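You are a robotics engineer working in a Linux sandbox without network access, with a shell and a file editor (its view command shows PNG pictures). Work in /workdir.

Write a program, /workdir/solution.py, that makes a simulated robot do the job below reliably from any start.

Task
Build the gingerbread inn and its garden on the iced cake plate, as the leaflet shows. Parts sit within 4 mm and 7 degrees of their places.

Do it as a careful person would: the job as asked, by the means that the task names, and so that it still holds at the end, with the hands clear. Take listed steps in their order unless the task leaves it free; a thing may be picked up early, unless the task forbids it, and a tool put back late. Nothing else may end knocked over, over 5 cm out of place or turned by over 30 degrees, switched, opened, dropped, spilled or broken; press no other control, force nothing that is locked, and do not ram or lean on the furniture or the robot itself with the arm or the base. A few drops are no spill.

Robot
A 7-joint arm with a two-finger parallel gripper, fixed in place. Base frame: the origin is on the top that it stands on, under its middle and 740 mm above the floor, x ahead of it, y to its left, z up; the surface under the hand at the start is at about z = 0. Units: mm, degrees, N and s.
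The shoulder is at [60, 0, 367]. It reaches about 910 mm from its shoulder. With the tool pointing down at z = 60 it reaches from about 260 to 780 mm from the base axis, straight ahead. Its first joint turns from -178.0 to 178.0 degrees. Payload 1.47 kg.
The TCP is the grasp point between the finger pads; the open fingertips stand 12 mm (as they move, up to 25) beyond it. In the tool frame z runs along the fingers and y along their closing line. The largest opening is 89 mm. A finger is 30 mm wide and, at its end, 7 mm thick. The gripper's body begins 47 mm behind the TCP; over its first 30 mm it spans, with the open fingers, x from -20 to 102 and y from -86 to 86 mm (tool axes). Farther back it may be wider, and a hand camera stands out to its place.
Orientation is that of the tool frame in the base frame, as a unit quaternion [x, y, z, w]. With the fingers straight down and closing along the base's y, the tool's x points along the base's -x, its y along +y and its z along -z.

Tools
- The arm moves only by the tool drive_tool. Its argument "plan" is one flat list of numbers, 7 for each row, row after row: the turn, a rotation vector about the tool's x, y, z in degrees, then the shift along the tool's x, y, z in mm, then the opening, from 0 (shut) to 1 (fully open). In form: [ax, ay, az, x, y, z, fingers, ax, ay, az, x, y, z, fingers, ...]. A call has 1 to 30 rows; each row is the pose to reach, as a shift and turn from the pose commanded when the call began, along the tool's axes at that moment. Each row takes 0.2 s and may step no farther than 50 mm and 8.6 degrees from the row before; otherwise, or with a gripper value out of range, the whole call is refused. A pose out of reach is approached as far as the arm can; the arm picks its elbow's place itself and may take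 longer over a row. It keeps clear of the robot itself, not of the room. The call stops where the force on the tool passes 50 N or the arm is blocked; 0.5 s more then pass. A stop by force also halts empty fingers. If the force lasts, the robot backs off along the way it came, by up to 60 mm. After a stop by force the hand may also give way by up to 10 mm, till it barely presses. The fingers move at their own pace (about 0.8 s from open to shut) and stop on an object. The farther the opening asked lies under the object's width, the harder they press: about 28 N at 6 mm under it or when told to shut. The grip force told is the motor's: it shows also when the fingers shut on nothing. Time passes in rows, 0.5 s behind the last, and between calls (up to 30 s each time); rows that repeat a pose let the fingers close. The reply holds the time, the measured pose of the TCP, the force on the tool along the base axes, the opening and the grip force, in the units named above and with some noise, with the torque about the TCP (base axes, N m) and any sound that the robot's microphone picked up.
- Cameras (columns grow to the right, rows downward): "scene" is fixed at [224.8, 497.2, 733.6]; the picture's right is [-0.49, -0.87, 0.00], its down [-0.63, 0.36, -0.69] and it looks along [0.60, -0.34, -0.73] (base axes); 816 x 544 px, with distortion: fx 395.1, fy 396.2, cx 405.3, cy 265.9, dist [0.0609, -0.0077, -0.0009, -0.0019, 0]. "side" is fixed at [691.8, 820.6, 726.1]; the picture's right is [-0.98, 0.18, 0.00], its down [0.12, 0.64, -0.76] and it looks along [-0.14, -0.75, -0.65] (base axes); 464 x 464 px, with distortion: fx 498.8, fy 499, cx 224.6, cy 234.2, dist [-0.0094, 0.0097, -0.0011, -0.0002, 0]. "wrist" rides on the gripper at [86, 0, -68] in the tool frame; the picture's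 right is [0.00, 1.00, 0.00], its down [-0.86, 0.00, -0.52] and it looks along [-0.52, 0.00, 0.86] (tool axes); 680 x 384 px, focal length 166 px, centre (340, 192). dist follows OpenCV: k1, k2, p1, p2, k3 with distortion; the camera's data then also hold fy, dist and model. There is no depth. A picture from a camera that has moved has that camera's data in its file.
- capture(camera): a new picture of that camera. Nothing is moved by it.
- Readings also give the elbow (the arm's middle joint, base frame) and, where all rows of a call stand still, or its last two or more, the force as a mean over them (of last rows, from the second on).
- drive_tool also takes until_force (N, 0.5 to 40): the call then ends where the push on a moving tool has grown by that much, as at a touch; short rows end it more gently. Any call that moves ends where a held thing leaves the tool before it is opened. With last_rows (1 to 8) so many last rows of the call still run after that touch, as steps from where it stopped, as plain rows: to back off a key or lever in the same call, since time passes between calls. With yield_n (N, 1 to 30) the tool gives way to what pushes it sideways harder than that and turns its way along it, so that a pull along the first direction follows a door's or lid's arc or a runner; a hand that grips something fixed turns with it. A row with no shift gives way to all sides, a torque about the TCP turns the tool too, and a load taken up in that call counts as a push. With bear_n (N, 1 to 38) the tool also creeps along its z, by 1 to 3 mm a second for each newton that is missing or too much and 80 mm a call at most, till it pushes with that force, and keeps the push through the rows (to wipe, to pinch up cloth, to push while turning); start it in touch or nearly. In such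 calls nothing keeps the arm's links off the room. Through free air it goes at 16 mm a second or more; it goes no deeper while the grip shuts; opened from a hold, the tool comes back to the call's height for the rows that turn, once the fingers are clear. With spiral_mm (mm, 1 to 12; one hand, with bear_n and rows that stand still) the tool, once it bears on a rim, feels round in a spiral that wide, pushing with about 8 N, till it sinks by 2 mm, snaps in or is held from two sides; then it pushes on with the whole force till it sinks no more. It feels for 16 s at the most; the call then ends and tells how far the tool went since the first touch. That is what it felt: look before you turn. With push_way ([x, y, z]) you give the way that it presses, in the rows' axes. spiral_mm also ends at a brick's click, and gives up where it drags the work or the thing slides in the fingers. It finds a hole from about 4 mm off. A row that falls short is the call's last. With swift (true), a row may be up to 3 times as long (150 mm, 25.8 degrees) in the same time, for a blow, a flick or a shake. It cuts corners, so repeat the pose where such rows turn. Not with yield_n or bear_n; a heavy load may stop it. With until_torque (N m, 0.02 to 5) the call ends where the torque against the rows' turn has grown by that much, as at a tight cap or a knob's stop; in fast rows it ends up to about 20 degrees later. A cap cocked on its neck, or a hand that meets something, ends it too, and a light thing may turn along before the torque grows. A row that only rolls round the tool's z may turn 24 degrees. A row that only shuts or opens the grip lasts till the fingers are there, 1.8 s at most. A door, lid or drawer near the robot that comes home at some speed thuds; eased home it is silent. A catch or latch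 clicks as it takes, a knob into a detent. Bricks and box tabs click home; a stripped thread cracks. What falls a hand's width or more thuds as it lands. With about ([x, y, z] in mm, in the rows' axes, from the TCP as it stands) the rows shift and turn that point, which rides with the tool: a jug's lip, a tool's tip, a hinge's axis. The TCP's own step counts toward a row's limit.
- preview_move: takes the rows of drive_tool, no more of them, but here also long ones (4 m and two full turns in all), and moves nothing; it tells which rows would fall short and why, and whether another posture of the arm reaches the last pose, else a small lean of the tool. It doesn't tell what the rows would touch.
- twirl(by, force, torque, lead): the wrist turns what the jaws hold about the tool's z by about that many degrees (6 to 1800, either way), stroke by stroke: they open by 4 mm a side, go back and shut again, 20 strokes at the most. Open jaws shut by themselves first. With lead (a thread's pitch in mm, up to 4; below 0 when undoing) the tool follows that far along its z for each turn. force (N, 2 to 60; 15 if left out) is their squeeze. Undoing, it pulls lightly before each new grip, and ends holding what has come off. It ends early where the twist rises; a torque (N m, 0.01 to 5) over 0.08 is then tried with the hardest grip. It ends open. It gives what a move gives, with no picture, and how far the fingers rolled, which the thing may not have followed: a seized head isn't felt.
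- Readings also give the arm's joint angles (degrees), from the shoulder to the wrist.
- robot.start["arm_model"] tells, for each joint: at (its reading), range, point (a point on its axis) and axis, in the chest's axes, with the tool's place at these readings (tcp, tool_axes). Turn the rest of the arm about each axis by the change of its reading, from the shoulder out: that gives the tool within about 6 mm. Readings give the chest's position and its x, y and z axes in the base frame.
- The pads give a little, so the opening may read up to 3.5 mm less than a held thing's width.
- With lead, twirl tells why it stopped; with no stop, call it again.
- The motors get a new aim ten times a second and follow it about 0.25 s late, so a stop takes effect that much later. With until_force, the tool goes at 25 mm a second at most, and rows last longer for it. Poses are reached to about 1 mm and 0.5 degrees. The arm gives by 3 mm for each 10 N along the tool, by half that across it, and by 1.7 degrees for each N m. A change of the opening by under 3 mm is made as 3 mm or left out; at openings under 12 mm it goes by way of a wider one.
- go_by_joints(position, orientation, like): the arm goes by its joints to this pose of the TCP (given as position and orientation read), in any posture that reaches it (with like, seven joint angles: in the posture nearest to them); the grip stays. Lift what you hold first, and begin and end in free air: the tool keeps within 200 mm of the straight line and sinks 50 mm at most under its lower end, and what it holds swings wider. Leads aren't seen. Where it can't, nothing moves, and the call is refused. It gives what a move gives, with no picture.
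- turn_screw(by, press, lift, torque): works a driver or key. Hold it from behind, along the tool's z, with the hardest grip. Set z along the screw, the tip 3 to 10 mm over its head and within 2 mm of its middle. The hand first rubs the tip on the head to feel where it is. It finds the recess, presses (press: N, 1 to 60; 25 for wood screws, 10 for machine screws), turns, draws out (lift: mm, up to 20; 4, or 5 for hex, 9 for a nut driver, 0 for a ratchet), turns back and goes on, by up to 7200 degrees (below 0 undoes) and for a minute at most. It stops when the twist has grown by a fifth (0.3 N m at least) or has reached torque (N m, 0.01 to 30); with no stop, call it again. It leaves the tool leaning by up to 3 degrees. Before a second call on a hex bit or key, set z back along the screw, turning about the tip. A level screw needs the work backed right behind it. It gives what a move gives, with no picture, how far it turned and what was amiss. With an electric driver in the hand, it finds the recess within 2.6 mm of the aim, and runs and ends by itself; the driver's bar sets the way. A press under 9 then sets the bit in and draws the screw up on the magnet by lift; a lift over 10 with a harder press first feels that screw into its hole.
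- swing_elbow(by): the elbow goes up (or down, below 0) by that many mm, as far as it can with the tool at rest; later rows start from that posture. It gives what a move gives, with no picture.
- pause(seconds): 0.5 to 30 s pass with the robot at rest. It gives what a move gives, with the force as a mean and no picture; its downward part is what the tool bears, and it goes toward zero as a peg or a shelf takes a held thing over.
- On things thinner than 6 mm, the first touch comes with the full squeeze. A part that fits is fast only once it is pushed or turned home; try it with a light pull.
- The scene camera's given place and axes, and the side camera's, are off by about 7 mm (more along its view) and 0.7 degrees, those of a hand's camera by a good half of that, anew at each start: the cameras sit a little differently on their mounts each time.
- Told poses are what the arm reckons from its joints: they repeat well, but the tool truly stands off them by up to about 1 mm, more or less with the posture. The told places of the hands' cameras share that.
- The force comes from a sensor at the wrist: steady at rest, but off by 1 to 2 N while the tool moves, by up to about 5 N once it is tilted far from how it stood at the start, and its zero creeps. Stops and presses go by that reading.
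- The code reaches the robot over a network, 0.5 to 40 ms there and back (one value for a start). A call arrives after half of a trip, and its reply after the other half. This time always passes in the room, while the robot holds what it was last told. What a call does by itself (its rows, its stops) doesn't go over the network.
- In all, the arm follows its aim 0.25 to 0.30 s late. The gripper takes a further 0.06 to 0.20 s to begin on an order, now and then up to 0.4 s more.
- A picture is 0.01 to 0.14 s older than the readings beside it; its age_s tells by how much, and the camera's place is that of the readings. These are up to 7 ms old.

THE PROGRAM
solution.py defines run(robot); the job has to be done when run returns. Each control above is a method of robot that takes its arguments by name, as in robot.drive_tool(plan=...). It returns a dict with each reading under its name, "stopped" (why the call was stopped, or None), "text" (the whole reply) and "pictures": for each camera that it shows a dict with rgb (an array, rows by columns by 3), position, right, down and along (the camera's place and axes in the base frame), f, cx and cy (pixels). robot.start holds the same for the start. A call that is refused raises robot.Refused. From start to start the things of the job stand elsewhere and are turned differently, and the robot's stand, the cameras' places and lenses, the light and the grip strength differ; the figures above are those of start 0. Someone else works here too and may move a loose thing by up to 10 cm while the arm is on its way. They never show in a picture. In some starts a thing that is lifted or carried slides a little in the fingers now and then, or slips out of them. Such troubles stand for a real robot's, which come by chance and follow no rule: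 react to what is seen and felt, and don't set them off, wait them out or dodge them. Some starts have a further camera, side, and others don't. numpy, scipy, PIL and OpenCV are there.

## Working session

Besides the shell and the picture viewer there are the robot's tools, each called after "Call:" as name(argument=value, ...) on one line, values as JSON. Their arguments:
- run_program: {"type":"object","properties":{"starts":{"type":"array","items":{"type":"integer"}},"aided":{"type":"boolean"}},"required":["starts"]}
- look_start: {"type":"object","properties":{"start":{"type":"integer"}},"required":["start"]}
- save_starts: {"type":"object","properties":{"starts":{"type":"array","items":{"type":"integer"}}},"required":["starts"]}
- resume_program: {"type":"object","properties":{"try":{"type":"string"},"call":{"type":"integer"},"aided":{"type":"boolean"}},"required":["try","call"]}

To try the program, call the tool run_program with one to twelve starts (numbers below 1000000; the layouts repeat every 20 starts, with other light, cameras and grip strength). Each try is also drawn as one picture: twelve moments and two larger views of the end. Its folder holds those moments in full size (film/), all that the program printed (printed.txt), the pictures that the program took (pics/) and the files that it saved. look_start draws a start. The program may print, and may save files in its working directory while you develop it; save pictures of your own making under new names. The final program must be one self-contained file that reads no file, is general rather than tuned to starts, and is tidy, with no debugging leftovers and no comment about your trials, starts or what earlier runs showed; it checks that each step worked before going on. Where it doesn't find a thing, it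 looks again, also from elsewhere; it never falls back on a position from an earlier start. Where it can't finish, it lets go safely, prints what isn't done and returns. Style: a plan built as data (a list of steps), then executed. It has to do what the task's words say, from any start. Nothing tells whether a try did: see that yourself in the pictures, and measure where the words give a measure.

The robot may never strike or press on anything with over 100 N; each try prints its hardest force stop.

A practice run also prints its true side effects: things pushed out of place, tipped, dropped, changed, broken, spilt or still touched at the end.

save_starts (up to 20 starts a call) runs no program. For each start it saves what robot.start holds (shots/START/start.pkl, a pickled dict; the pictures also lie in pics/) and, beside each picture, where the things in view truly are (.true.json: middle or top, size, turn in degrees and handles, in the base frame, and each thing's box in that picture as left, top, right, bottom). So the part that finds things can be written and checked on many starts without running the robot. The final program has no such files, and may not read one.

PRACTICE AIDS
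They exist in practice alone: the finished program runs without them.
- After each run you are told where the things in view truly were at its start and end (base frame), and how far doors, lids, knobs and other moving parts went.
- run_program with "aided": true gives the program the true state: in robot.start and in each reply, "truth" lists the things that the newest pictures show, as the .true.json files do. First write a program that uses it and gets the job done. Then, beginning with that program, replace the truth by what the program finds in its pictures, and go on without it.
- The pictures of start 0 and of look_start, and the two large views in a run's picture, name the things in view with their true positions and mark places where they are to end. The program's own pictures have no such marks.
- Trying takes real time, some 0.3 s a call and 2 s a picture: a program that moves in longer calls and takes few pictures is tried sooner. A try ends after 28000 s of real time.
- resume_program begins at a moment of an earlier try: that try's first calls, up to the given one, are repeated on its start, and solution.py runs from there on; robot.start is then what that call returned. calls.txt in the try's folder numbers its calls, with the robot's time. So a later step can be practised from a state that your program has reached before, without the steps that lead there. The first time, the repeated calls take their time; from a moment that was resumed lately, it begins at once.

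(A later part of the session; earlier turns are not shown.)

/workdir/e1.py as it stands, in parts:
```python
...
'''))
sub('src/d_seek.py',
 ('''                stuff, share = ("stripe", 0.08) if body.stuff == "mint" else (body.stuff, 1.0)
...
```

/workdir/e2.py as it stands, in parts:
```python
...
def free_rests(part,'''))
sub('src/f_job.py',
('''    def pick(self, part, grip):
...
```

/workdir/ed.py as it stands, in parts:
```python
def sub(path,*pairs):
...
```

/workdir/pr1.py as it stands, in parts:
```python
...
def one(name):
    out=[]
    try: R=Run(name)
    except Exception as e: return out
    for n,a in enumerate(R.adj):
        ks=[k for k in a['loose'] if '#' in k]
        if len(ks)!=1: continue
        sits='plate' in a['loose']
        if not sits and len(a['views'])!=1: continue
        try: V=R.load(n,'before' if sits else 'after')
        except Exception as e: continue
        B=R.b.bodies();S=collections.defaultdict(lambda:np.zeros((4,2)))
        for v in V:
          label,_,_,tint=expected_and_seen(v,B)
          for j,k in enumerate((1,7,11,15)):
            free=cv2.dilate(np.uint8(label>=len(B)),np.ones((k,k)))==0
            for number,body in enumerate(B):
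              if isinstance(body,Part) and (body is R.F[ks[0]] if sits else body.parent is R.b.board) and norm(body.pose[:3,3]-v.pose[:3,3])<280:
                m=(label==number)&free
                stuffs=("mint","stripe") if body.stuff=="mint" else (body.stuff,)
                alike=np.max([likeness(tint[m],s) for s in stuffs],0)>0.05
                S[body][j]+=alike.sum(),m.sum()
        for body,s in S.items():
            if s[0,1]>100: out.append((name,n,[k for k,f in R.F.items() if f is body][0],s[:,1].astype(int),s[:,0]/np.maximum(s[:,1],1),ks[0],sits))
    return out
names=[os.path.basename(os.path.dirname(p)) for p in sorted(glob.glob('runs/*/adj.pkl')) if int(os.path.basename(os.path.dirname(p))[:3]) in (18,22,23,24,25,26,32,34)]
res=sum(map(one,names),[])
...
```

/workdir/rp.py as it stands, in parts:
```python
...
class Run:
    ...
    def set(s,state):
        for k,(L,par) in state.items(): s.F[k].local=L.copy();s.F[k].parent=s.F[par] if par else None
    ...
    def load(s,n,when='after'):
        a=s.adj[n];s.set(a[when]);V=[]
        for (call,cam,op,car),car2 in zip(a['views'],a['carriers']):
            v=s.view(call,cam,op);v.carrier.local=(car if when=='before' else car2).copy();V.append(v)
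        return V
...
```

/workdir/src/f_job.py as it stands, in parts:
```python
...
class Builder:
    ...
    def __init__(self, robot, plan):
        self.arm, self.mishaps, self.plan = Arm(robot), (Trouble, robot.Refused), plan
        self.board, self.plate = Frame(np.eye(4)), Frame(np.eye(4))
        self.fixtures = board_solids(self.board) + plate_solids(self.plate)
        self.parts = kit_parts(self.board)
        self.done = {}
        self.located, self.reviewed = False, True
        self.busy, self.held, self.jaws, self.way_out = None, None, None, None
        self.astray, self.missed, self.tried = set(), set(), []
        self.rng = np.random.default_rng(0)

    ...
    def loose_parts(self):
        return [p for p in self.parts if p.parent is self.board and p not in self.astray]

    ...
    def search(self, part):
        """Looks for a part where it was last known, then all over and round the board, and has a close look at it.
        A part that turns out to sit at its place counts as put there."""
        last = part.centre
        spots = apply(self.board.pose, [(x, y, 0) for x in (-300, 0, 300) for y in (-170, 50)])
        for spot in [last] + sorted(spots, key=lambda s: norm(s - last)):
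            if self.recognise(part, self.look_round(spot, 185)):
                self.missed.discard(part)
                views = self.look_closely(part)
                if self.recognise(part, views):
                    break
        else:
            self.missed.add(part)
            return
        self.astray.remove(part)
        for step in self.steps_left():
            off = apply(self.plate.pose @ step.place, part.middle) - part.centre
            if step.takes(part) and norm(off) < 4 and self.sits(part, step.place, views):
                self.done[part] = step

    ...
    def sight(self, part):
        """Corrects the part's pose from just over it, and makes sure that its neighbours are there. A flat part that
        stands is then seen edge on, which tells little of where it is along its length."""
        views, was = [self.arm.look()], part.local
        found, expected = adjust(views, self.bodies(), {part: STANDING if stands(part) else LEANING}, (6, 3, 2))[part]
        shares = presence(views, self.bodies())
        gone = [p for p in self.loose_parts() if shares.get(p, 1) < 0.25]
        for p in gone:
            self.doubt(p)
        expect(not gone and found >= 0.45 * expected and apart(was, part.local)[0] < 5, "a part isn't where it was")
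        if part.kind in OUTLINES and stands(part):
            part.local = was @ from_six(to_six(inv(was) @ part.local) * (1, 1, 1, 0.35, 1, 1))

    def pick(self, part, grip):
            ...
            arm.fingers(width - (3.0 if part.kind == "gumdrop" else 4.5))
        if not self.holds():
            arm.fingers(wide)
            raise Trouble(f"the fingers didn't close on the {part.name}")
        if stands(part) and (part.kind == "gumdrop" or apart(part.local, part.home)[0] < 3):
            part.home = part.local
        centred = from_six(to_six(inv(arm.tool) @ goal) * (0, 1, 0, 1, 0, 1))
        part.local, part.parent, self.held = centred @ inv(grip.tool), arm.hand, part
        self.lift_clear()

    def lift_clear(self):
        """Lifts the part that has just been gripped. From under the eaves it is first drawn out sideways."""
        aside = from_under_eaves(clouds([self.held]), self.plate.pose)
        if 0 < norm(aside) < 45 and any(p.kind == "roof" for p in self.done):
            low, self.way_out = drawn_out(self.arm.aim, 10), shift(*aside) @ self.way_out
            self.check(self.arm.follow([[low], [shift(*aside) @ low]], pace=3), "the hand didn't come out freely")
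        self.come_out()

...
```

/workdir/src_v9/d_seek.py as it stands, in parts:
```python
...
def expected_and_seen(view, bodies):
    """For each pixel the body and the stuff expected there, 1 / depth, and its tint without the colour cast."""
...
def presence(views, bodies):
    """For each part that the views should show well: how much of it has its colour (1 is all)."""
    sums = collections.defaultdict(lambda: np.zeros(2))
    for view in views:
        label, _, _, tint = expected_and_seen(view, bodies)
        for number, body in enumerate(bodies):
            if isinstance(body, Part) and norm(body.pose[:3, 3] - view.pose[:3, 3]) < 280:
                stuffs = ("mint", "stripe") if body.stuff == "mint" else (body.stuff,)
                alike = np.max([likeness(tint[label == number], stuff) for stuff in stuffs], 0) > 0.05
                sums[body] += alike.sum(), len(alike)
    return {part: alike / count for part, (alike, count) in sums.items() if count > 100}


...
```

View /workdir/v/a.png

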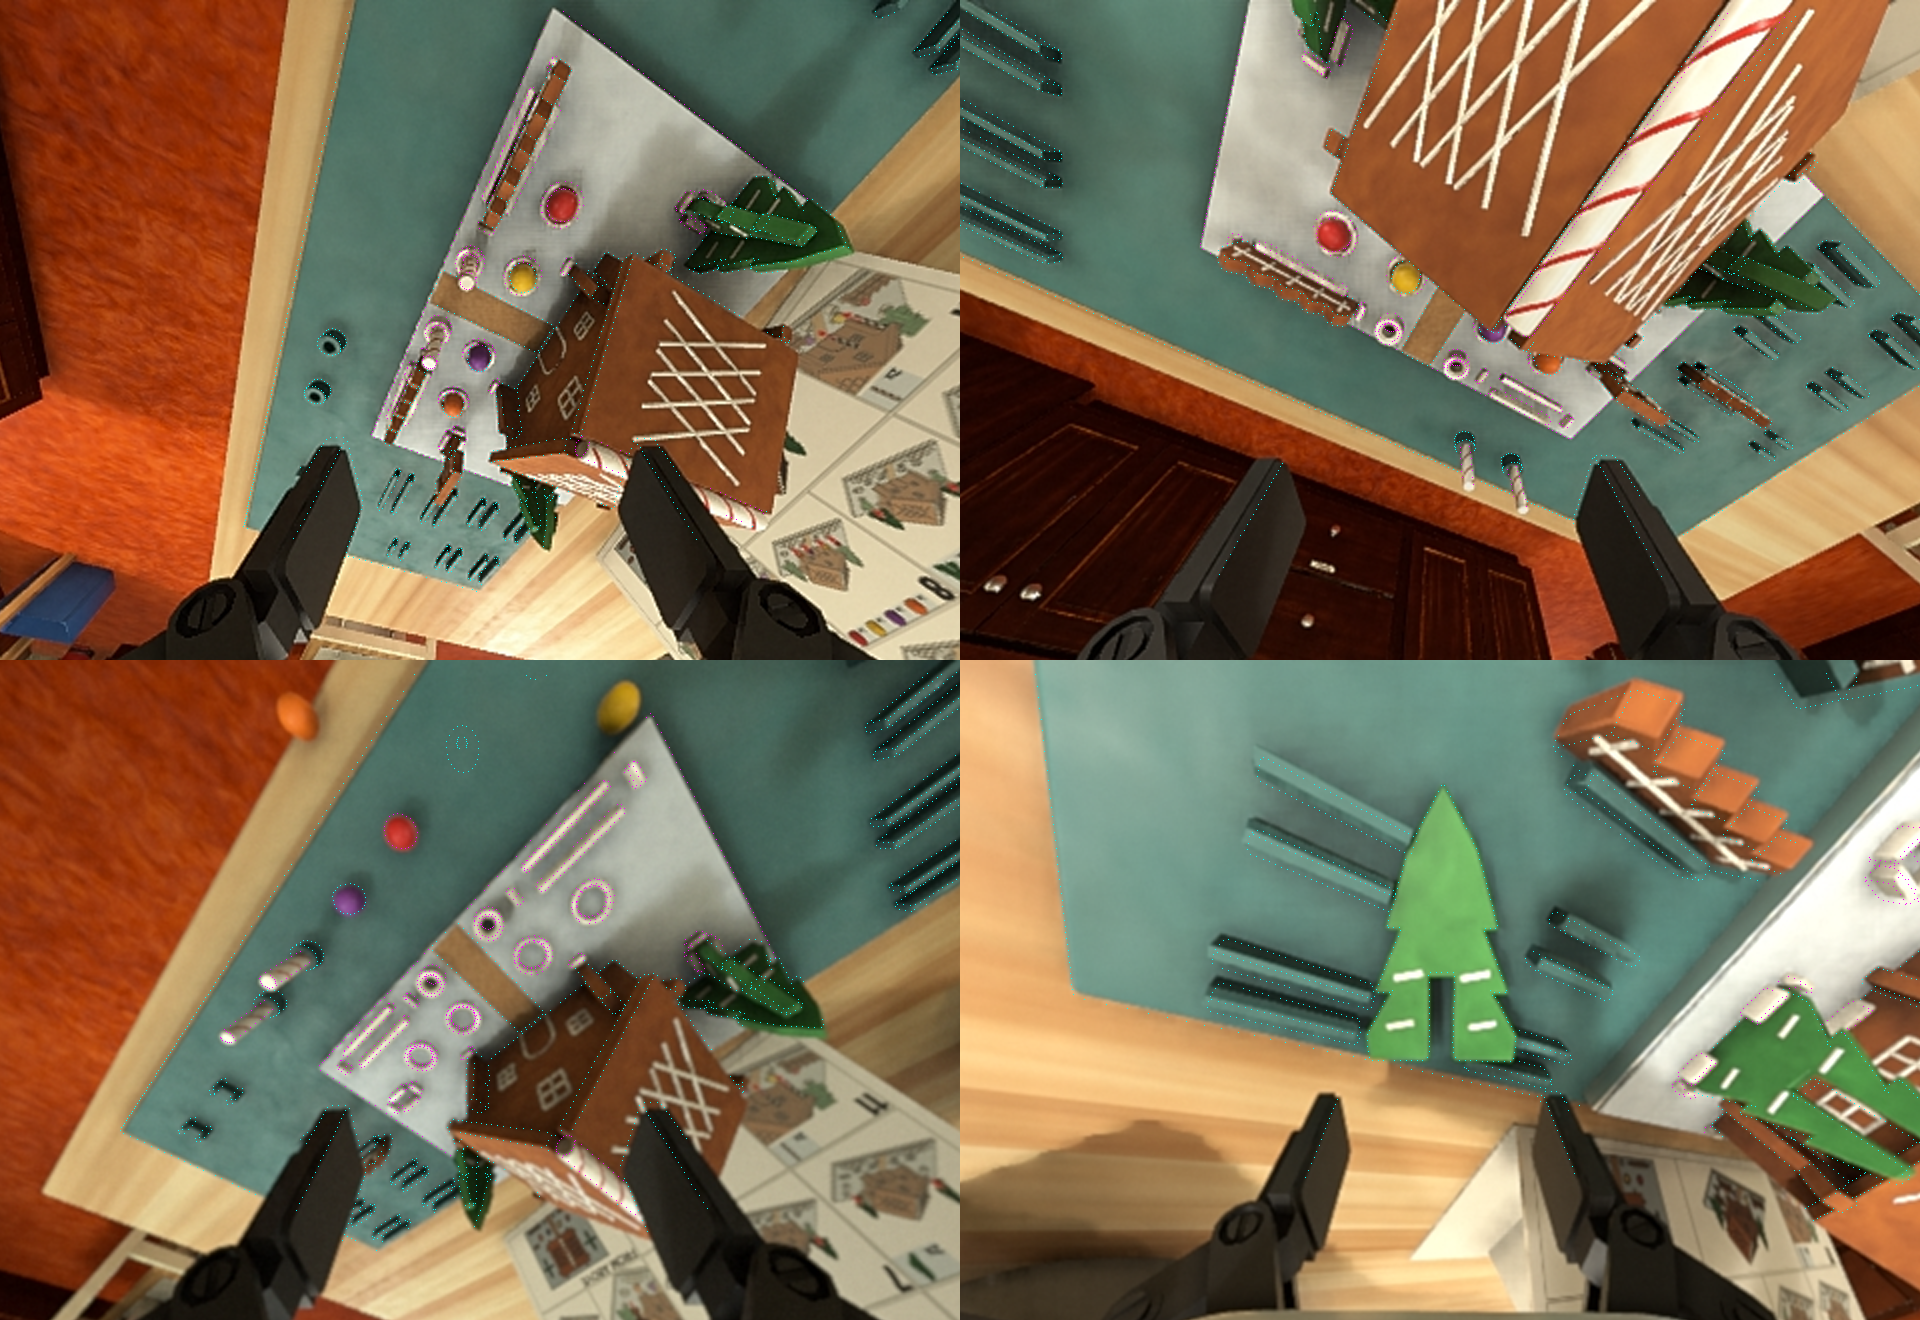

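```bash
cd /workdir; diff -rq src src_v9; python3 - <<'E'
from ed import sub
sub('src/d_seek.py',
('''    """For each part that the views should show well: how much of it has its colour (1 is all)."""''',
 '''    """For each part that the views should show well, clear of the hand: how much of it has its colour (1 is all)."""'''),
('''        label, _, _, tint = expected_and_seen(view, bodies)
        for number''','''        label, _, _, tint = expected_and_seen(view, bodies)
        label[cv2.dilate(np.uint8(label >= len(bodies)), np.ones((21, 21))) > 0] = -1
        for number'''))
sub('src/f_job.py',
('''        self.astray, self.missed, self.tried = set(), set(), []''','''        self.astray, self.missed, self.just_found, self.tried = set(), set(), set(), []'''),
('''        self.astray.remove(part)
''','''        self.astray.remove(part)
        self.just_found.add(part)
'''),
('''        gone = [p for p in self.loose_parts() if shares.get(p, 1) < 0.25]''','''        gone = [p for p in self.loose_parts() if shares.get(p, 1) < 0.25 and p not in self.just_found - {part}]'''),
('''        self.lift_clear()

''','''        self.just_found.clear()
        self.lift_clear()

'''))
E
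diff -r src src_v9; sed -i 's/(1,7,11,15)/(1,15,21,27)/' pr1.py; sed -i 's/in (18,22,23,24,25,26,32,34)/in (23,24,25,32,34)/' pr1.py; export OMP_NUM_THREADS=1; timeout 560 python3 pr1.py >/dev/null;  python3 - <<'E'
import pickle,numpy as np
np.set_printoptions(precision=2,suppress=True)
res=pickle.load(open('pr1.pkl','rb'))
for s in (False,True):
  print(s)
  for r in sorted([r for r in res if r[6]==s and r[3][2]>100 and r[4][2]>0],key=lambda r:r[4][2])[:16]: print(r[0],r[1],r[2],r[3],r[4],r[5])
print('lost sits',sum(r[6] and r[3][2]<=100 for r in res),sum(r[6] for r in res))
import collections
print(collections.Counter(r[2] for r in res if r[6] and r[3][2]<=100))
print(collections.Counter(r[2] for r in res if not r[6] and r[2]==r[5] and r[3][2]<=100))
E
```

```text
diff -r src/d_seek.py src_v9/d_seek.py
28c28
<     """For each part that the views should show well, clear of the hand: how much of it has its colour (1 is all)."""
---
>     """For each part that the views should show well: how much of it has its colour (1 is all)."""
32d31
<         label[cv2.dilate(np.uint8(label >= len(bodies)), np.ones((21, 21))) > 0] = -1
diff -r src/f_job.py src_v9/f_job.py
74c74
<         self.astray, self.missed, self.just_found, self.tried = set(), set(), set(), []
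---
>         self.astray, self.missed, self.tried = set(), set(), []
252d251
<         self.just_found.add(part)
320c319
<         gone = [p for p in self.loose_parts() if shares.get(p, 1) < 0.25 and p not in self.just_found - {part}]
---
>         gone = [p for p in self.loose_parts() if shares.get(p, 1) < 0.25]
358d356
<         self.just_found.clear()
False
032_start86 15 orange gumdrop#17 [283 283 283 262] [0.13 0.13 0.13 0.1 ] wall#1
032_start86 11 orange gumdrop#17 [374 374 374 374] [0.18 0.18 0.18 0.18] wall#1
024_start56 70 fence#10 [817 817 817 817] [0.29 0.29 0.29 0.29] pointed fir#8
024_start53 34 roof#3 [3651 3323 3186 3055] [0.35 0.35 0.35 0.36] roof#2
024_start53 38 roof#3 [1350 1350 1350 1350] [0.38 0.38 0.38 0.38] roof#3
024_start51 31 roof#2 [1552 1552 1552 1552] [0.39 0.39 0.39 0.39] roof#2
024_start52 36 stick#14 [195 135 111  87] [0.38 0.43 0.42 0.38] ridge#15
032_start58 65 fence#10 [607 321 133  29] [0.79 0.72 0.5  0.17] sign#12
024_start52 40 split fir#7 [457 457 457 457] [0.53 0.53 0.53 0.53] split fir#6
024_start52 31 stick#14 [184 127 103  79] [0.48 0.54 0.54 0.56] ridge#15
024_start52 40 fence#10 [1175 1175 1175 1175] [0.55 0.55 0.55 0.55] split fir#6
023_start44 63 fence#10 [775 466 247  97] [0.7  0.65 0.55 0.35] sign#12
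032_start81 65 fence#10 [865 515 290 125] [0.75 0.63 0.55 0.31] sign#12
023_start42 63 fence#10 [657 349 171  55] [0.77 0.67 0.55 0.27] sign#12
025_start59 37 split fir#7 [483 483 483 483] [0.55 0.55 0.55 0.55] split fir#6
025_start66 63 fence#10 [741 499 339 187] [0.67 0.56 0.56 0.43] sign#12
True
025_start66 92 pointed fir#9 [316 316 316 316] [0.2 0.2 0.2 0.2] pointed fir#9
034_start200 85 pointed fir#8 [211 211 211 211] [0.31 0.31 0.31 0.31] pointed fir#8
024_start54 156 pointed fir#9 [371 371 371 371] [0.35 0.35 0.35 0.35] pointed fir#9
032_start86 66 pointed fir#9 [383 383 383 383] [0.38 0.38 0.38 0.38] pointed fir#9
032_start83 79 pointed fir#9 [155 155 155 155] [0.38 0.38 0.38 0.38] pointed fir#9
032_start86 63 pointed fir#9 [442 442 442 442] [0.43 0.43 0.43 0.43] pointed fir#9
032_start83 108 pointed fir#9 [273 273 273 273] [0.44 0.44 0.44 0.44] pointed fir#9
032_start86 72 pointed fir#9 [367 367 367 367] [0.44 0.44 0.44 0.44] pointed fir#9
032_start86 75 pointed fir#9 [347 347 347 347] [0.44 0.44 0.44 0.44] pointed fir#9
032_start85 96 pointed fir#8 [255 255 255 255] [0.45 0.45 0.45 0.45] pointed fir#8
024_start52 128 orange gumdrop#17 [129 129 129 129] [0.46 0.46 0.46 0.46] orange gumdrop#17
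024_start54 105 pointed fir#9 [351 351 351 351] [0.46 0.46 0.46 0.46] pointed fir#9
025_start57 93 pointed fir#9 [342 342 342 342] [0.46 0.46 0.46 0.46] pointed fir#9
032_start81 94 pointed fir#9 [469 469 469 469] [0.46 0.46 0.46 0.46] pointed fir#9
032_start86 78 pointed fir#9 [353 353 353 353] [0.47 0.47 0.47 0.47] pointed fir#9
032_start65 112 pointed fir#8 [335 335 335 335] [0.48 0.48 0.48 0.48] pointed fir#8
lost sits 13 1538
Counter({'sign#12': 13})
Counter()
```

```bash
cd /workdir; python3 - <<'E'
import pickle,numpy as np
np.set_printoptions(precision=2,suppress=True)
res=pickle.load(open('pr1.pkl','rb'))
for r in sorted([r for r in res if not r[6] and r[3][1]>100 and r[4][1]>0],key=lambda r:r[4][1])[:14]: print(r[0],r[1],r[2],r[3],r[4],r[5])
print('lost sits',sum(r[6] and r[3][1]<=100 for r in res),sum(r[6] for r in res))
for r in [r for r in res if r[6] and r[3][2]<=100]: print(r[0],r[1],r[2],r[3],r[4])
E
grep -h "SITS sign" runs/03[24]*/log.txt | sed 's/.*SITS//' | sort | head -20
```

```text
032_start86 15 orange gumdrop#17 [283 283 283 262] [0.13 0.13 0.13 0.1 ] wall#1
032_start86 11 orange gumdrop#17 [374 374 374 374] [0.18 0.18 0.18 0.18] wall#1
024_start56 70 fence#10 [817 817 817 817] [0.29 0.29 0.29 0.29] pointed fir#8
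024_start53 34 roof#3 [3651 3323 3186 3055] [0.35 0.35 0.35 0.36] roof#2
023_start41 74 fence#10 [530 144  35   0] [0.72 0.37 0.   0.  ] sign#12
024_start53 38 roof#3 [1350 1350 1350 1350] [0.38 0.38 0.38 0.38] roof#3
024_start51 31 roof#2 [1552 1552 1552 1552] [0.39 0.39 0.39 0.39] roof#2
024_start52 36 stick#14 [195 135 111  87] [0.38 0.43 0.42 0.38] ridge#15
024_start52 40 split fir#7 [457 457 457 457] [0.53 0.53 0.53 0.53] split fir#6
024_start52 31 stick#14 [184 127 103  79] [0.48 0.54 0.54 0.56] ridge#15
024_start52 40 fence#10 [1175 1175 1175 1175] [0.55 0.55 0.55 0.55] split fir#6
024_start54 126 fence#10 [558 137  30   0] [0.72 0.55 0.33 0.  ] sign#12
025_start59 37 split fir#7 [483 483 483 483] [0.55 0.55 0.55 0.55] split fir#6
025_start66 63 fence#10 [741 499 339 187] [0.67 0.56 0.56 0.43] sign#12
lost sits 0 1538
023_start41 77 sign#12 [411 183  33   8] [0.76 0.85 0.36 0.  ]
023_start42 66 sign#12 [532 319  89  45] [0.82 0.93 0.87 0.8 ]
023_start44 66 sign#12 [451 286  68  33] [0.81 0.92 0.68 0.42]
024_start55 75 sign#12 [484 269  95  65] [0.88 0.96 0.93 0.91]
025_start57 66 sign#12 [464 314  74  29] [0.79 0.91 0.68 0.38]
025_start58 72 sign#12 [420 231  42  16] [0.85 0.92 0.71 0.38]
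025_start61 66 sign#12 [488 325  84  38] [0.76 0.89 0.75 0.55]
025_start64 66 sign#12 [454 277  44   8] [0.9  0.95 0.82 0.62]
032_start58 68 sign#12 [436 230  38   9] [0.84 0.9  0.53 0.  ]
032_start84 68 sign#12 [446 260  38   9] [0.84 0.87 0.58 0.  ]
034_start202 68 sign#12 [541 349  95  47] [0.83 0.93 0.84 0.81]
034_start211 74 sign#12 [506 314  89  48] [0.78 0.91 0.79 0.67]
034_start217 68 sign#12 [399 158  25   0] [0.85 0.9  0.52 0.  ]
 sign 1 share 0.78 hits 43/43 off 0.8 0.6 
 sign 1 share 0.81 hits 40/43 off 1.3 1.0 
 sign 1 share 0.82 hits 39/49 off 0.8 0.7 
 sign 1 share 0.82 hits 42/47 off 0.6 0.7 
 sign 1 share 0.83 hits 42/45 off 0.5 0.9 
 sign 1 share 0.84 hits 28/38 off 0.3 0.9 
 sign 1 share 0.84 hits 33/41 off 0.3 0.4 
 sign 1 share 0.84 hits 38/45 off 0.8 0.4 
 sign 1 share 0.84 hits 42/45 off 0.7 0.5 
 sign 1 share 0.84 hits 45/51 off 1.5 0.5 
 sign 1 share 0.85 hits 37/37 off 0.5 1.1 
 sign 1 share 0.85 hits 38/51 off 0.9 1.1 
 sign 1 share 0.86 hits 42/48 off 0.7 0.4 
 sign 1 share 0.88 hits 40/46 off 0.5 0.8 
 sign 1 share 0.93 hits 42/44 off 0.9 0.9 
 sign 3 share 0.75 hits 97/107 off 1.0 1.1 
 sign 3 share 0.76 hits 104/118 off 1.0 0.3 
 sign 3 share 0.77 hits 84/98 off 1.3 0.6 
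 sign 3 share 0.77 hits 93/104 off 1.1 0.7 
 sign 3 share 0.78 hits 106/124 off 0.6 0.6 
```

```bash
cd /workdir; export OMP_NUM_THREADS=1; sed -i 's/np.ones((21, 21))/np.ones((15, 15))/' src/d_seek.py; ./mk.sh; cat all.sh; timeout 550 ./all.sh 0 3 2>&1 | tail -20
```

```text
2007 solution.py
#!/bin/bash
export OMP_NUM_THREADS=1
seq $1 $2 | awk '$1%20!=9' | xargs -P2 -I{} sh -c "python3 fake.py {} blind $3 $4 $5 2>&1 | grep '^With\|^Not\|^[0-9]* t \|Error' | uniq | tail -3 | cut -c1-170"
1 t 592 left 0 margin [ 77  40 120   4  46  75  17] J6 6 elbow 383 step 16 {} [2, 17, 2]
0 t 624 left 0 margin [104  36 125  15  61  80  17] J6 12 elbow 359 step 14 {} [6, 6, 10]
2 t 603 left 0 margin [ 93  40 129   2  65  75  57] J6 14 elbow 386 step 15 {} [4, 11, 2, 3, 5]
3 t 612 left 0 margin [ 81  43 131   8  81  94  58] J6 17 elbow 401 step 13 {} [2, 4, 2, 7, 2]
```

```bash
cd /workdir; cat src/a_geo.py src/b_kit.py src/e_arm.py
```

```text
"""Builds the gingerbread inn and its garden on the iced cake plate.

The plan is a list of steps made from LEAFLET, one for each part, in the leaflet's order. The program carries a
model of the kit (serving board, plate and parts) and finds where it stands by fitting its edges to the pictures.

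Each step looks at the part, takes it with a grip that keeps the hand clear of everything else, looks at the
plate again, lowers the part by feel, lets go, and checks in a new picture that it sits at its place. A part that
has been moved, has slid in the fingers or has fallen is searched for, stood up on the board and gripped afresh.

Poses are 4 x 4 matrices. Units are mm, degrees and N.
"""

import collections
import dataclasses
import functools
import itertools

import cv2
import numpy as np
from scipy.spatial.transform import Rotation

# ---------------------------------------------------------------- poses

inv = np.linalg.inv
norm = np.linalg.norm
UP = np.array([0.0, 0.0, 1.0])


def shift(x=0.0, y=0.0, z=0.0):
    T = np.eye(4)
    T[:3, 3] = x, y, z
    return T


def turn(axis, degrees):
    i, j = {"x": (1, 2), "y": (2, 0), "z": (0, 1)}[axis]
    c, s = np.cos(np.radians(degrees)), np.sin(np.radians(degrees))
    T = np.eye(4)
    T[i, i], T[i, j], T[j, i], T[j, j] = c, -s, s, c
    return T


def from_six(v):
    """Pose from a rotation vector in degrees and a shift."""
    T = shift(*v[3:6])
    T[:3, :3] = cv2.Rodrigues(np.radians(np.asarray(v[:3], float)))[0]
    return T


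def to_six(T):
    return np.r_[np.degrees(Rotation.from_matrix(T[:3, :3]).as_rotvec()), T[:3, 3]]


def apply(T, points):
    return np.asarray(points, float) @ T[:3, :3].T + T[:3, 3]


def apart(A, B):
    """Distance (mm) and angle (degrees) between two poses."""
    v = to_six(inv(A) @ B)
    return norm(v[3:]), norm(v[:3])


def blend(A, B, share):
    return A @ from_six(to_six(inv(A) @ B) * share)


def heading(v):
    return np.degrees(np.arctan2(v[1], v[0]))


def tilt(T):
    return np.degrees(np.arccos(np.clip(T[2, 2], -1, 1)))


# ---------------------------------------------------------------- solids


class Shape:
    """A closed solid with flat faces, wound anticlockwise as seen from outside."""

    def __init__(self, points, faces):
        self.points = np.array(points, float)
        self.faces = [np.array(f) for f in faces]
        normals = [np.cross(p, np.roll(p, -1, 0)).sum(0) for p in (self.points[f] for f in self.faces)]
        self.normals = np.array([n / max(norm(n), 1e-9) for n in normals])
        self.anchors = np.array([self.points[f[0]] for f in self.faces])
        owner = {(f[i - 1], f[i]): k for k, f in enumerate(self.faces) for i in range(len(f))}
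        self.edges = np.array([(a, b, k, owner[b, a]) for (a, b), k in owner.items() if a < b])
        self.creased = (self.normals[self.edges[:, 2]] * self.normals[self.edges[:, 3]]).sum(1) < 0.85


def slab(outline, y0, y1):
    """An outline in x and z, drawn out from y0 to y1."""
    o = np.array(outline, float)
    if (o[:, 0] * np.roll(o[:, 1], -1) - o[:, 1] * np.roll(o[:, 0], -1)).sum() < 0:
        o = o[::-1]
    n = len(o)
    points = [(x, y, z) for y in (y0, y1) for x, z in o]
    sides = [(i, n + i, n + (i + 1) % n, (i + 1) % n) for i in range(n)]
    return Shape(points, [range(n), range(2 * n - 1, n - 1, -1)] + sides)


def box(x0, x1, y0, y1, z0, z1):
    return slab([(x0, z0), (x1, z0), (x1, z1), (x0, z1)], y0, y1)


def lathe(profile, n=20):
    """A profile of radii and heights, turned about z."""
    a = np.arange(n) * 2 * np.pi / n
    points = [(r * np.cos(t), r * np.sin(t), z) for r, z in profile for t in a]
    last = (len(profile) - 1) * n
    sides = [(k + i, k + (i + 1) % n, k + n + (i + 1) % n, k + n + i) for k in range(0, last, n) for i in range(n)]
    return Shape(points, [range(n - 1, -1, -1), range(last, last + n)] + sides)


def mirrored(half):
    return list(half) + [(-x, z) for x, z in reversed(half) if x > 0]


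class Frame:
    """A pose that may ride on another one."""

    def __init__(self, local, parent=None):
        self.local, self.parent = local, parent

    @property
    def pose(self):
        return self.local if self.parent is None else self.parent.pose @ self.local

    def put(self, pose, parent):
        self.local, self.parent = inv(parent.pose) @ pose, parent


class Body(Frame):
    """A solid at a pose, and what it is made of."""

    def __init__(self, name, shape, stuff, parent, local=np.eye(4)):
        super().__init__(local, parent)
        self.name, self.shape, self.stuff = name, shape, stuff


# ---------------------------------------------------------------- the kit
# The work frame lies on the table under the middle of the serving board's plate: x along the board
# from the house panels to the firs, y toward the leaflet, z up. A part's own frame has its origin
# under the middle of its foot, z up and y through its thickness.

BOARD_TOP, ICING_TOP, LEAFLET_Y = 14.0, 30.0, 130.0
FIR_SIDE = [(30, 0), (30, 11), (18.4, 30.5), (24.5, 30.5), (13.6, 53.5), (18.7, 53.5), (10.4, 76)]
OUTLINES = {
    "wall": mirrored([(65, 0), (65, 60), (51.5, 60), (50, 57), (50, 29.5), (40, 29.5), (40, 57), (38.5, 60)]),
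    "gable": mirrored([(48.5, 0), (50, 3), (50, 30.5), (60, 30.5), (60, 3), (61.5, 0), (75, 0), (75, 48.3),
                       (88.8, 64.5), (82.2, 70), (75.2, 61.4), (0, 125)]),
    "roof": mirrored([(62.5, 0), (62.5, 96)]),
    "split fir": mirrored(FIR_SIDE + [(6.5, 76), (5, 73), (5, 37.5)]),
    "pointed fir": mirrored([(5, 38), (5, 3), (6.5, 0)] + FIR_SIDE + [(0, 92)]),
    "fence": mirrored([(40, 0), (40, 28), (32, 36), (24, 28), (16, 36), (8, 28), (0, 36)]),
    "sign": mirrored([(12, 0), (12, 11), (5.2, 21.5), (5.2, 35.5), (21, 35.5), (21, 61)]),
}
PROFILES = {
    "gumdrop": [(9, 0), (9, 11), (8.1, 15.4), (5.8, 19), (2.7, 20.9)],
    "stick": [(4.5, 0), (4.5, 60)],
    "ridge": [(5, -57), (5, 57)],
}
SHAPES = {kind: slab(outline, -4, 4) for kind, outline in OUTLINES.items()}
SHAPES.update({kind: lathe(profile) for kind, profile in PROFILES.items()})
SHAPES["ridge"] = Shape(apply(turn("y", 90), SHAPES["ridge"].points), SHAPES["ridge"].faces)
WIDTHS = dict(dict.fromkeys(OUTLINES, 8.0), gumdrop=18.0, stick=9.0, ridge=10.0)
ROUND = ("gumdrop", "stick")

# What the kit holds: kind, stuff, half the length of its holder on the board, and the holders' places.
CONTENTS = [
    ("wall", "biscuit", 30, [(-280, -166), (-280, -114)]),
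    ("roof", "biscuit", 30, [(-280, -62), (-280, -10)]),
    ("gable", "biscuit", 40, [(-280, 42), (-280, 94)]),
    ("split fir", "fir", 20, [(225, 42), (325, 42)]),
    ("pointed fir", "fir", 25, [(225, 94), (325, 94)]),
    ("fence", "biscuit", 30, [(235, -62), (235, -10)]),
    ("sign", "biscuit", 12, [(335, -24)]),
    ("stick", "mint", 0, [(85, -170), (140, -170)]),
    ("ridge", "mint", 0, [(285, -155)]),
    ("gumdrop", "yellow", 0, [(-135, -170)]),
    ("gumdrop", "orange", 0, [(-80, -170)]),
    ("gumdrop", "red", 0, [(-25, -170)]),
    ("gumdrop", "purple", 0, [(30, -170)]),
]

HOUSE_Y, EAVE_X, EAVE_Z, PITCH, RIDGE_Z = 35.5, 75.2, 91.4, 40.2, 158.7
OVERHANG = (93.0, 68.0)  # how far from the house's middle, along x and y, a thing is clear of the roof


def on_plate(x, y, yaw=0.0):
    return shift(x, y, ICING_TOP) @ turn("z", yaw)


def on_slope(side):
    """Where a roof lies on the gables, its foot against their lips."""
    return (shift(0, HOUSE_Y, 0) @ turn("z", 90 - 90 * side) @ shift(EAVE_X, 0, EAVE_Z)
            @ turn("y", PITCH - 90) @ shift(4, 0, 0) @ turn("z", 90))


# The leaflet's steps in their order: number, kind, stuff and the places on the plate.
LEAFLET = [
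    (2, "wall", "biscuit", [on_plate(55, HOUSE_Y, 90), on_plate(-55, HOUSE_Y, 90)]),
    (3, "gable", "biscuit", [on_plate(0, HOUSE_Y + 45), on_plate(0, HOUSE_Y - 45)]),
    (4, "roof", "biscuit", [on_slope(1), on_slope(-1)]),
    (5, "ridge", "mint", [shift(0, HOUSE_Y, RIDGE_Z) @ turn("z", 90)]),
    (6, "split fir", "fir", [on_plate(-122, 45.5, 90), on_plate(122, 45.5, 90)]),
    (7, "pointed fir", "fir", [on_plate(-122, 45.5), on_plate(122, 45.5)]),
    (8, "gumdrop", "orange", [on_plate(85, -57.5)]),
    (8, "gumdrop", "purple", [on_plate(35, -57.5)]),
    (8, "gumdrop", "yellow", [on_plate(-35, -57.5)]),
    (8, "gumdrop", "red", [on_plate(-85, -57.5)]),
    (9, "sign", "biscuit", [on_plate(128, -39.5)]),
    (10, "fence", "biscuit", [on_plate(-95, -95.5), on_plate(95, -95.5)]),
    (11, "stick", "mint", [on_plate(-28, -95.5), on_plate(28, -95.5)]),
]


def plate_solids(plate):
    """The plate with its path and the icing rails, stops and rings that take the parts."""
    solids = [Body("drum", box(-160, 160, -112, 112, BOARD_TOP, 28), "other", plate),
              Body("plate", box(-159, 159, -111, 111, 28, ICING_TOP), "icing", plate),
              Body("path", box(-13, 13, -111, -15.6, ICING_TOP, ICING_TOP + 0.3), "path", plate)]

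    def rails(T, gap, thick, high, start, end):
        shape = slab([(gap, 0), (gap + thick, 0), (gap + thick, high), (gap + 2, high), (gap, high - 2.8)], start, end)
        solids.extend(Body("rail", shape, "icing", plate, T @ turn("z", a)) for a in (0, 180))

    def seat(T, spans, half):
        for start, end in spans:
            rails(T @ turn("z", 90), 4.7, 5.3, 8.7, start, end)
        rails(T, half + 1.1, 4.6, 7.7, -5.7, 5.7)

    ring = lathe([(13.4, 0), (13.4, 5), (11.1, 5), (9.6, 3), (9.6, 0.1)])
    socket = lathe([(9.6, 0), (9.6, 13.2), (7.2, 13.2), (5, 9.2), (5, 0.1)])
    for _, kind, _, places in LEAFLET:
        for T in places:
            if kind in ("gumdrop", "stick"):
                solids.append(Body("rail", ring if kind == "gumdrop" else socket, "icing", plate, T))
            spans = {"wall": [(-32.5, 32.5)], "split fir": [(12.4, 27.7), (-27.7, -12.4)],
                     "fence": [(-29.7, 29.7)], "sign": [(-9.8, 9.8)]}.get(kind)
            if spans:
                seat(T, spans, max(x for x, z in OUTLINES[kind] if z == 0))
    return solids


def board_solids(board):
    """The table, the board and the holders on it."""
    solids = [Body("table", box(-430, 430, -235, 135, -5, 0), "wood", board),
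              Body("board", box(-390, 390, -210, 119.5, 0, BOARD_TOP), "board", board)]
    for kind, _, half, places in CONTENTS:
        for x, y in places:
            T = shift(x, y, BOARD_TOP)
            shapes = []
            if half:
                shapes = [box(-half, half, 6, 10.7, 0, 12), box(-half, half, -10.7, -6, 0, 12)]
            elif kind == "stick":
                shapes = [lathe([(9.5, 0), (9.5, 12)])]
            elif kind == "ridge":
                shapes = [box(a - 4, a + 4, b, b + 5, 0, 16) for a in (-35, 35) for b in (-10.5, 5.5)]
            solids += [Body("holder", shape, "board", board, T) for shape in shapes]
    return solids


class Part(Body):
    """A piece of the kit. It rides on the board, the hand or the plate; home is where the kit keeps it."""

    def __init__(self, kind, stuff, board, home):
        super().__init__(stuff + " gumdrop" if kind == "gumdrop" else kind, SHAPES[kind], stuff, board, home)
        self.kind, self.home = kind, home
        self.middle = (self.shape.points.min(0) + self.shape.points.max(0)) / 2

    @property
    def centre(self):
        return apply(self.pose, self.middle)


def off_board(body):
    return isinstance(body, Part) and apply(body.pose, body.shape.points)[:, 2].min() < BOARD_TOP / 2


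def kit_parts(board):
    return [Part(kind, stuff, board, shift(x, y, 29.5 if kind == "ridge" else BOARD_TOP))
            for kind, stuff, _, places in CONTENTS for x, y in places]


# ---------------------------------------------------------------- the hand

OPEN = 88.9
MOUNT = shift(85.92, -0.44, -68.35) @ turn("y", -31.14) @ turn("z", 90)


def fingertip(opening):
    """How far the fingertips stand beyond the TCP; they swing on links."""
    return np.sqrt(55.0 ** 2 - (opening / 2 - 10) ** 2) - 30.3


def hand_boxes(opening, shut):
    """The hand as boxes in the tool frame: x, y and z limits, and the room that each should keep. They take in
    what the pads sweep as they close from the opening to shut."""
    y, tip = opening / 2, fingertip(opening)
    finger = [(-15, 15, shut / 2, y + 6.3, tip - 40, max(tip, fingertip(shut)), 1.0),
              (-10, 10, y, y + 12.4, tip - 40, tip - 12, 1.5), (-15, 15, y, y + 17, tip - 54, tip - 39, 3.0),
              (-13, 13, y, y + 32, tip - 70, tip - 52, 3.0), (-13, 13, y, y + 45, tip - 75, tip - 57, 2.0)]
    boxes = finger + [(x0, x1, -y1, -y0, z0, z1, room) for x0, x1, y0, y1, z0, z1, room in finger]
    return np.array(boxes + [(-20, 20, -62, 62, -80, -45, 5), (-40, 40, -62, 62, -150, -77, 6),
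                             (20, 107, -18, 18, -128, -54, 6), (-56, -30, -19, 19, -118, -79, 5),
                             (-48, 48, -48, 48, -200, -150, 12), (-90, 90, -90, 90, -295, -200, 12)], float)


def hand_solids(hand, opening):
    """The hand as its own camera sees it."""
    y, tip = opening / 2, fingertip(opening)
    shapes = [("finger", box(-15, 15, y, y + 6, tip - 38, tip)),
              ("other", box(-10, 10, y + 3, y + 13.5, tip - 40, tip - 10.5)),
              ("other", box(-16, 17, y - 0.5, y + 45, -70, tip - 36))]
    return ([Body("hand", shape, stuff, hand, turn("z", a)) for a in (0, 180) for stuff, shape in shapes]
            + [Body("hand", box(-20, 17, -80, 80, -80, -41), "other", hand)])


# ---------------------------------------------------------------- the arm


class Linkage:
    """Foresees the arm's postures: for each small step of the tool, the joints turn as little as they can."""

    def __init__(self, start):
        model, chest = start["arm_model"], shift(*start["chest position"])
        self.at, self.limits = np.array(model["at"]), np.transpose(model["range"])
        self.points, self.axes = apply(chest, model["point"]), np.array(model["axis"])
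        self.tool = chest @ shift(*model["tcp"])
        self.tool[:3, :3] = np.transpose(model["tool_axes"])

    def chain(self, joints):
        """The tool's pose at these angles, the joints' axes and a point on each."""
        T, axes, points = np.eye(4), [], []
        for axis, point, angle in zip(self.axes, self.points, joints - self.at):
            axes.append(T[:3, :3] @ axis)
            points.append(apply(T, point))
            T = T @ from_six(np.r_[axis * angle, point]) @ shift(*-point)
        return T @ self.tool, axes, points

    def toward(self, joints, goal):
        """The joints after one step toward the goal."""
        T, axes, points = self.chain(joints)
        J = np.c_[axes, np.cross(axes, T[:3, 3] - points) / 300].T
        miss = np.r_[cv2.Rodrigues(goal[:3, :3] @ T[:3, :3].T)[0].ravel(), (goal - T)[:3, 3] / 300]
        step = np.degrees(J.T @ np.linalg.solve(J @ J.T + 1e-4 * np.eye(6), miss))
        return joints + step / max(1, abs(step).max() / 20)

    def twist(self, joints, poses):
        """A cost for going through the poses: for joints near their limits or racing, and for ending with the
        elbow aside or the wrist turned over."""
        path = [joints]
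        for T in poses:
            path.append(self.toward(self.toward(path[-1], T), T))
        play = np.minimum(path - self.limits[0], self.limits[1] - path).min()
        race = abs(np.diff(path, axis=0)).max()
        return (max(0, 10 - play) ** 2 / 10 + max(0, race - 13) ** 2 / 20
                + (path[-1][2] / 20) ** 2 + max(0, abs(path[-1][4]) - 70) ** 2 / 100)


class Arm:
    """Moves and readings. Rows are reckoned from aim: where the tool stands, on average, for the pose last
    commanded. That takes out the arm's sag without chasing its scatter."""

    def __init__(self, robot):
        self.robot, self.hand, self.mount = robot, Frame(np.eye(4)), Frame(MOUNT)
        self.linkage, self.opening = Linkage(robot.start), OPEN
        self.read(robot.start)
        self.aim = self.tool

    def read(self, reply):
        self.hand.local = shift(*reply["position"])
        self.hand.local[:3, :3] = Rotation.from_quat(reply["orientation"]).as_matrix()
        self.width, self.squeeze = reply["grip_width"], reply["gripper_force"]
        self.joints = np.array(reply["joint angles"], float)
        self.stopped = reply["stopped"] or ("out of reach" if "out of reach" in reply["text"] else None)

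    @property
    def tool(self):
        return self.hand.local

    def over(self, goal):
        return self.tool[2, 3] - goal[2, 3]

    def drive(self, poses, **guard):
        """One row for each pose. True if the arm got through them."""
        for first in range(0, len(poses), 30):
            part = poses[first:first + 30]
            rows = [np.r_[to_six(inv(self.aim) @ T), self.opening / OPEN] for T in part]
            self.read(self.robot.drive_tool(plan=np.ravel(rows).tolist(), **guard))
            trust = 1.0 if self.stopped else 0.4 if apart(self.aim, part[-1])[0] < 100 else 0.7
            self.aim = blend(part[-1], self.tool, trust)
            if self.stopped:
                return False
        return True

    def follow(self, legs, pace=36.0, rest=2, **guard):
        """Goes through each leg's poses at up to pace mm a row, gently at the legs' ends."""
        rows, last = [], self.aim
        for leg in legs:
            poses = [last] + list(leg)
            gaps = map(apart, poses, poses[1:])
            lengths = np.r_[0, np.cumsum([max(mm / pace, degrees / 7.0, 1e-6) for mm, degrees in gaps])]
            steps = np.ones(max(1, int(np.ceil(lengths[-1] + (pace > 10)))))
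            steps[[0, -1]] = 0.5 if pace > 10 else 1
            for at in np.cumsum(steps) / steps.sum() * lengths[-1]:
                n = min(np.searchsorted(lengths, at) - 1, len(poses) - 2)
                rows.append(blend(poses[n], poses[n + 1], (at - lengths[n]) / (lengths[n + 1] - lengths[n])))
            last = poses[-1]
        return self.drive(rows + [last] * rest, **guard)

    def move(self, goal, **how):
        return self.follow([[goal]], **how)

    def rise(self, height):
        return self.move(within(raised(self.aim, max(0, height - self.aim[2, 3])), 20))

    def take_posture(self, joints):
        T = self.linkage.chain(joints)[0]
        self.read(self.robot.go_by_joints(position=T[:3, 3].tolist(), like=joints.tolist(),
                                          orientation=Rotation.from_matrix(T[:3, :3]).as_quat().tolist()))
        self.aim = self.tool
        return not self.stopped

    def feel(self, goal, force, pace=2.0):
        """Creeps to the goal and stops at a touch. True if it got there."""
        return self.move(goal, pace=pace, rest=1, until_force=force)

    def settle(self):
        """Bears lightly down and gives way sideways, so that a chamfer can guide what the hand holds."""
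        for rows, give in ((8, {}), (10, {"yield_n": 1})):
            self.drive([self.aim] * rows, bear_n=3, push_way=(-self.aim[2, :3]).tolist(), **give)
            self.aim = self.tool

    def fingers(self, opening):
        self.opening = opening
        return self.drive([self.aim] * 3)

    def pinch(self, width, doubt):
        """A light hold on a brittle thing. The jaws press hard once they are told a millimetre under its width,
        so they are told less than that, and close anew till they come to rest with a small squeeze. Where the
        width is in doubt by some mm, they work their way down through that range."""
        for guess in np.linspace(width + doubt, width - doubt, 14 + int(40 * doubt)):
            self.opening = guess - 0.75
            self.drive([self.aim])
            if self.squeeze > 2.3:
                break
            self.opening = width + 6
            self.drive([self.aim])

    def look(self, camera="wrist"):
        picture = self.robot.capture(camera=camera)["pictures"][camera]
        if camera != "wrist":
            return View(picture)
        view = View(picture, self.mount, self.width)
        self.hand.local = view.carrier.local
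        return view
```

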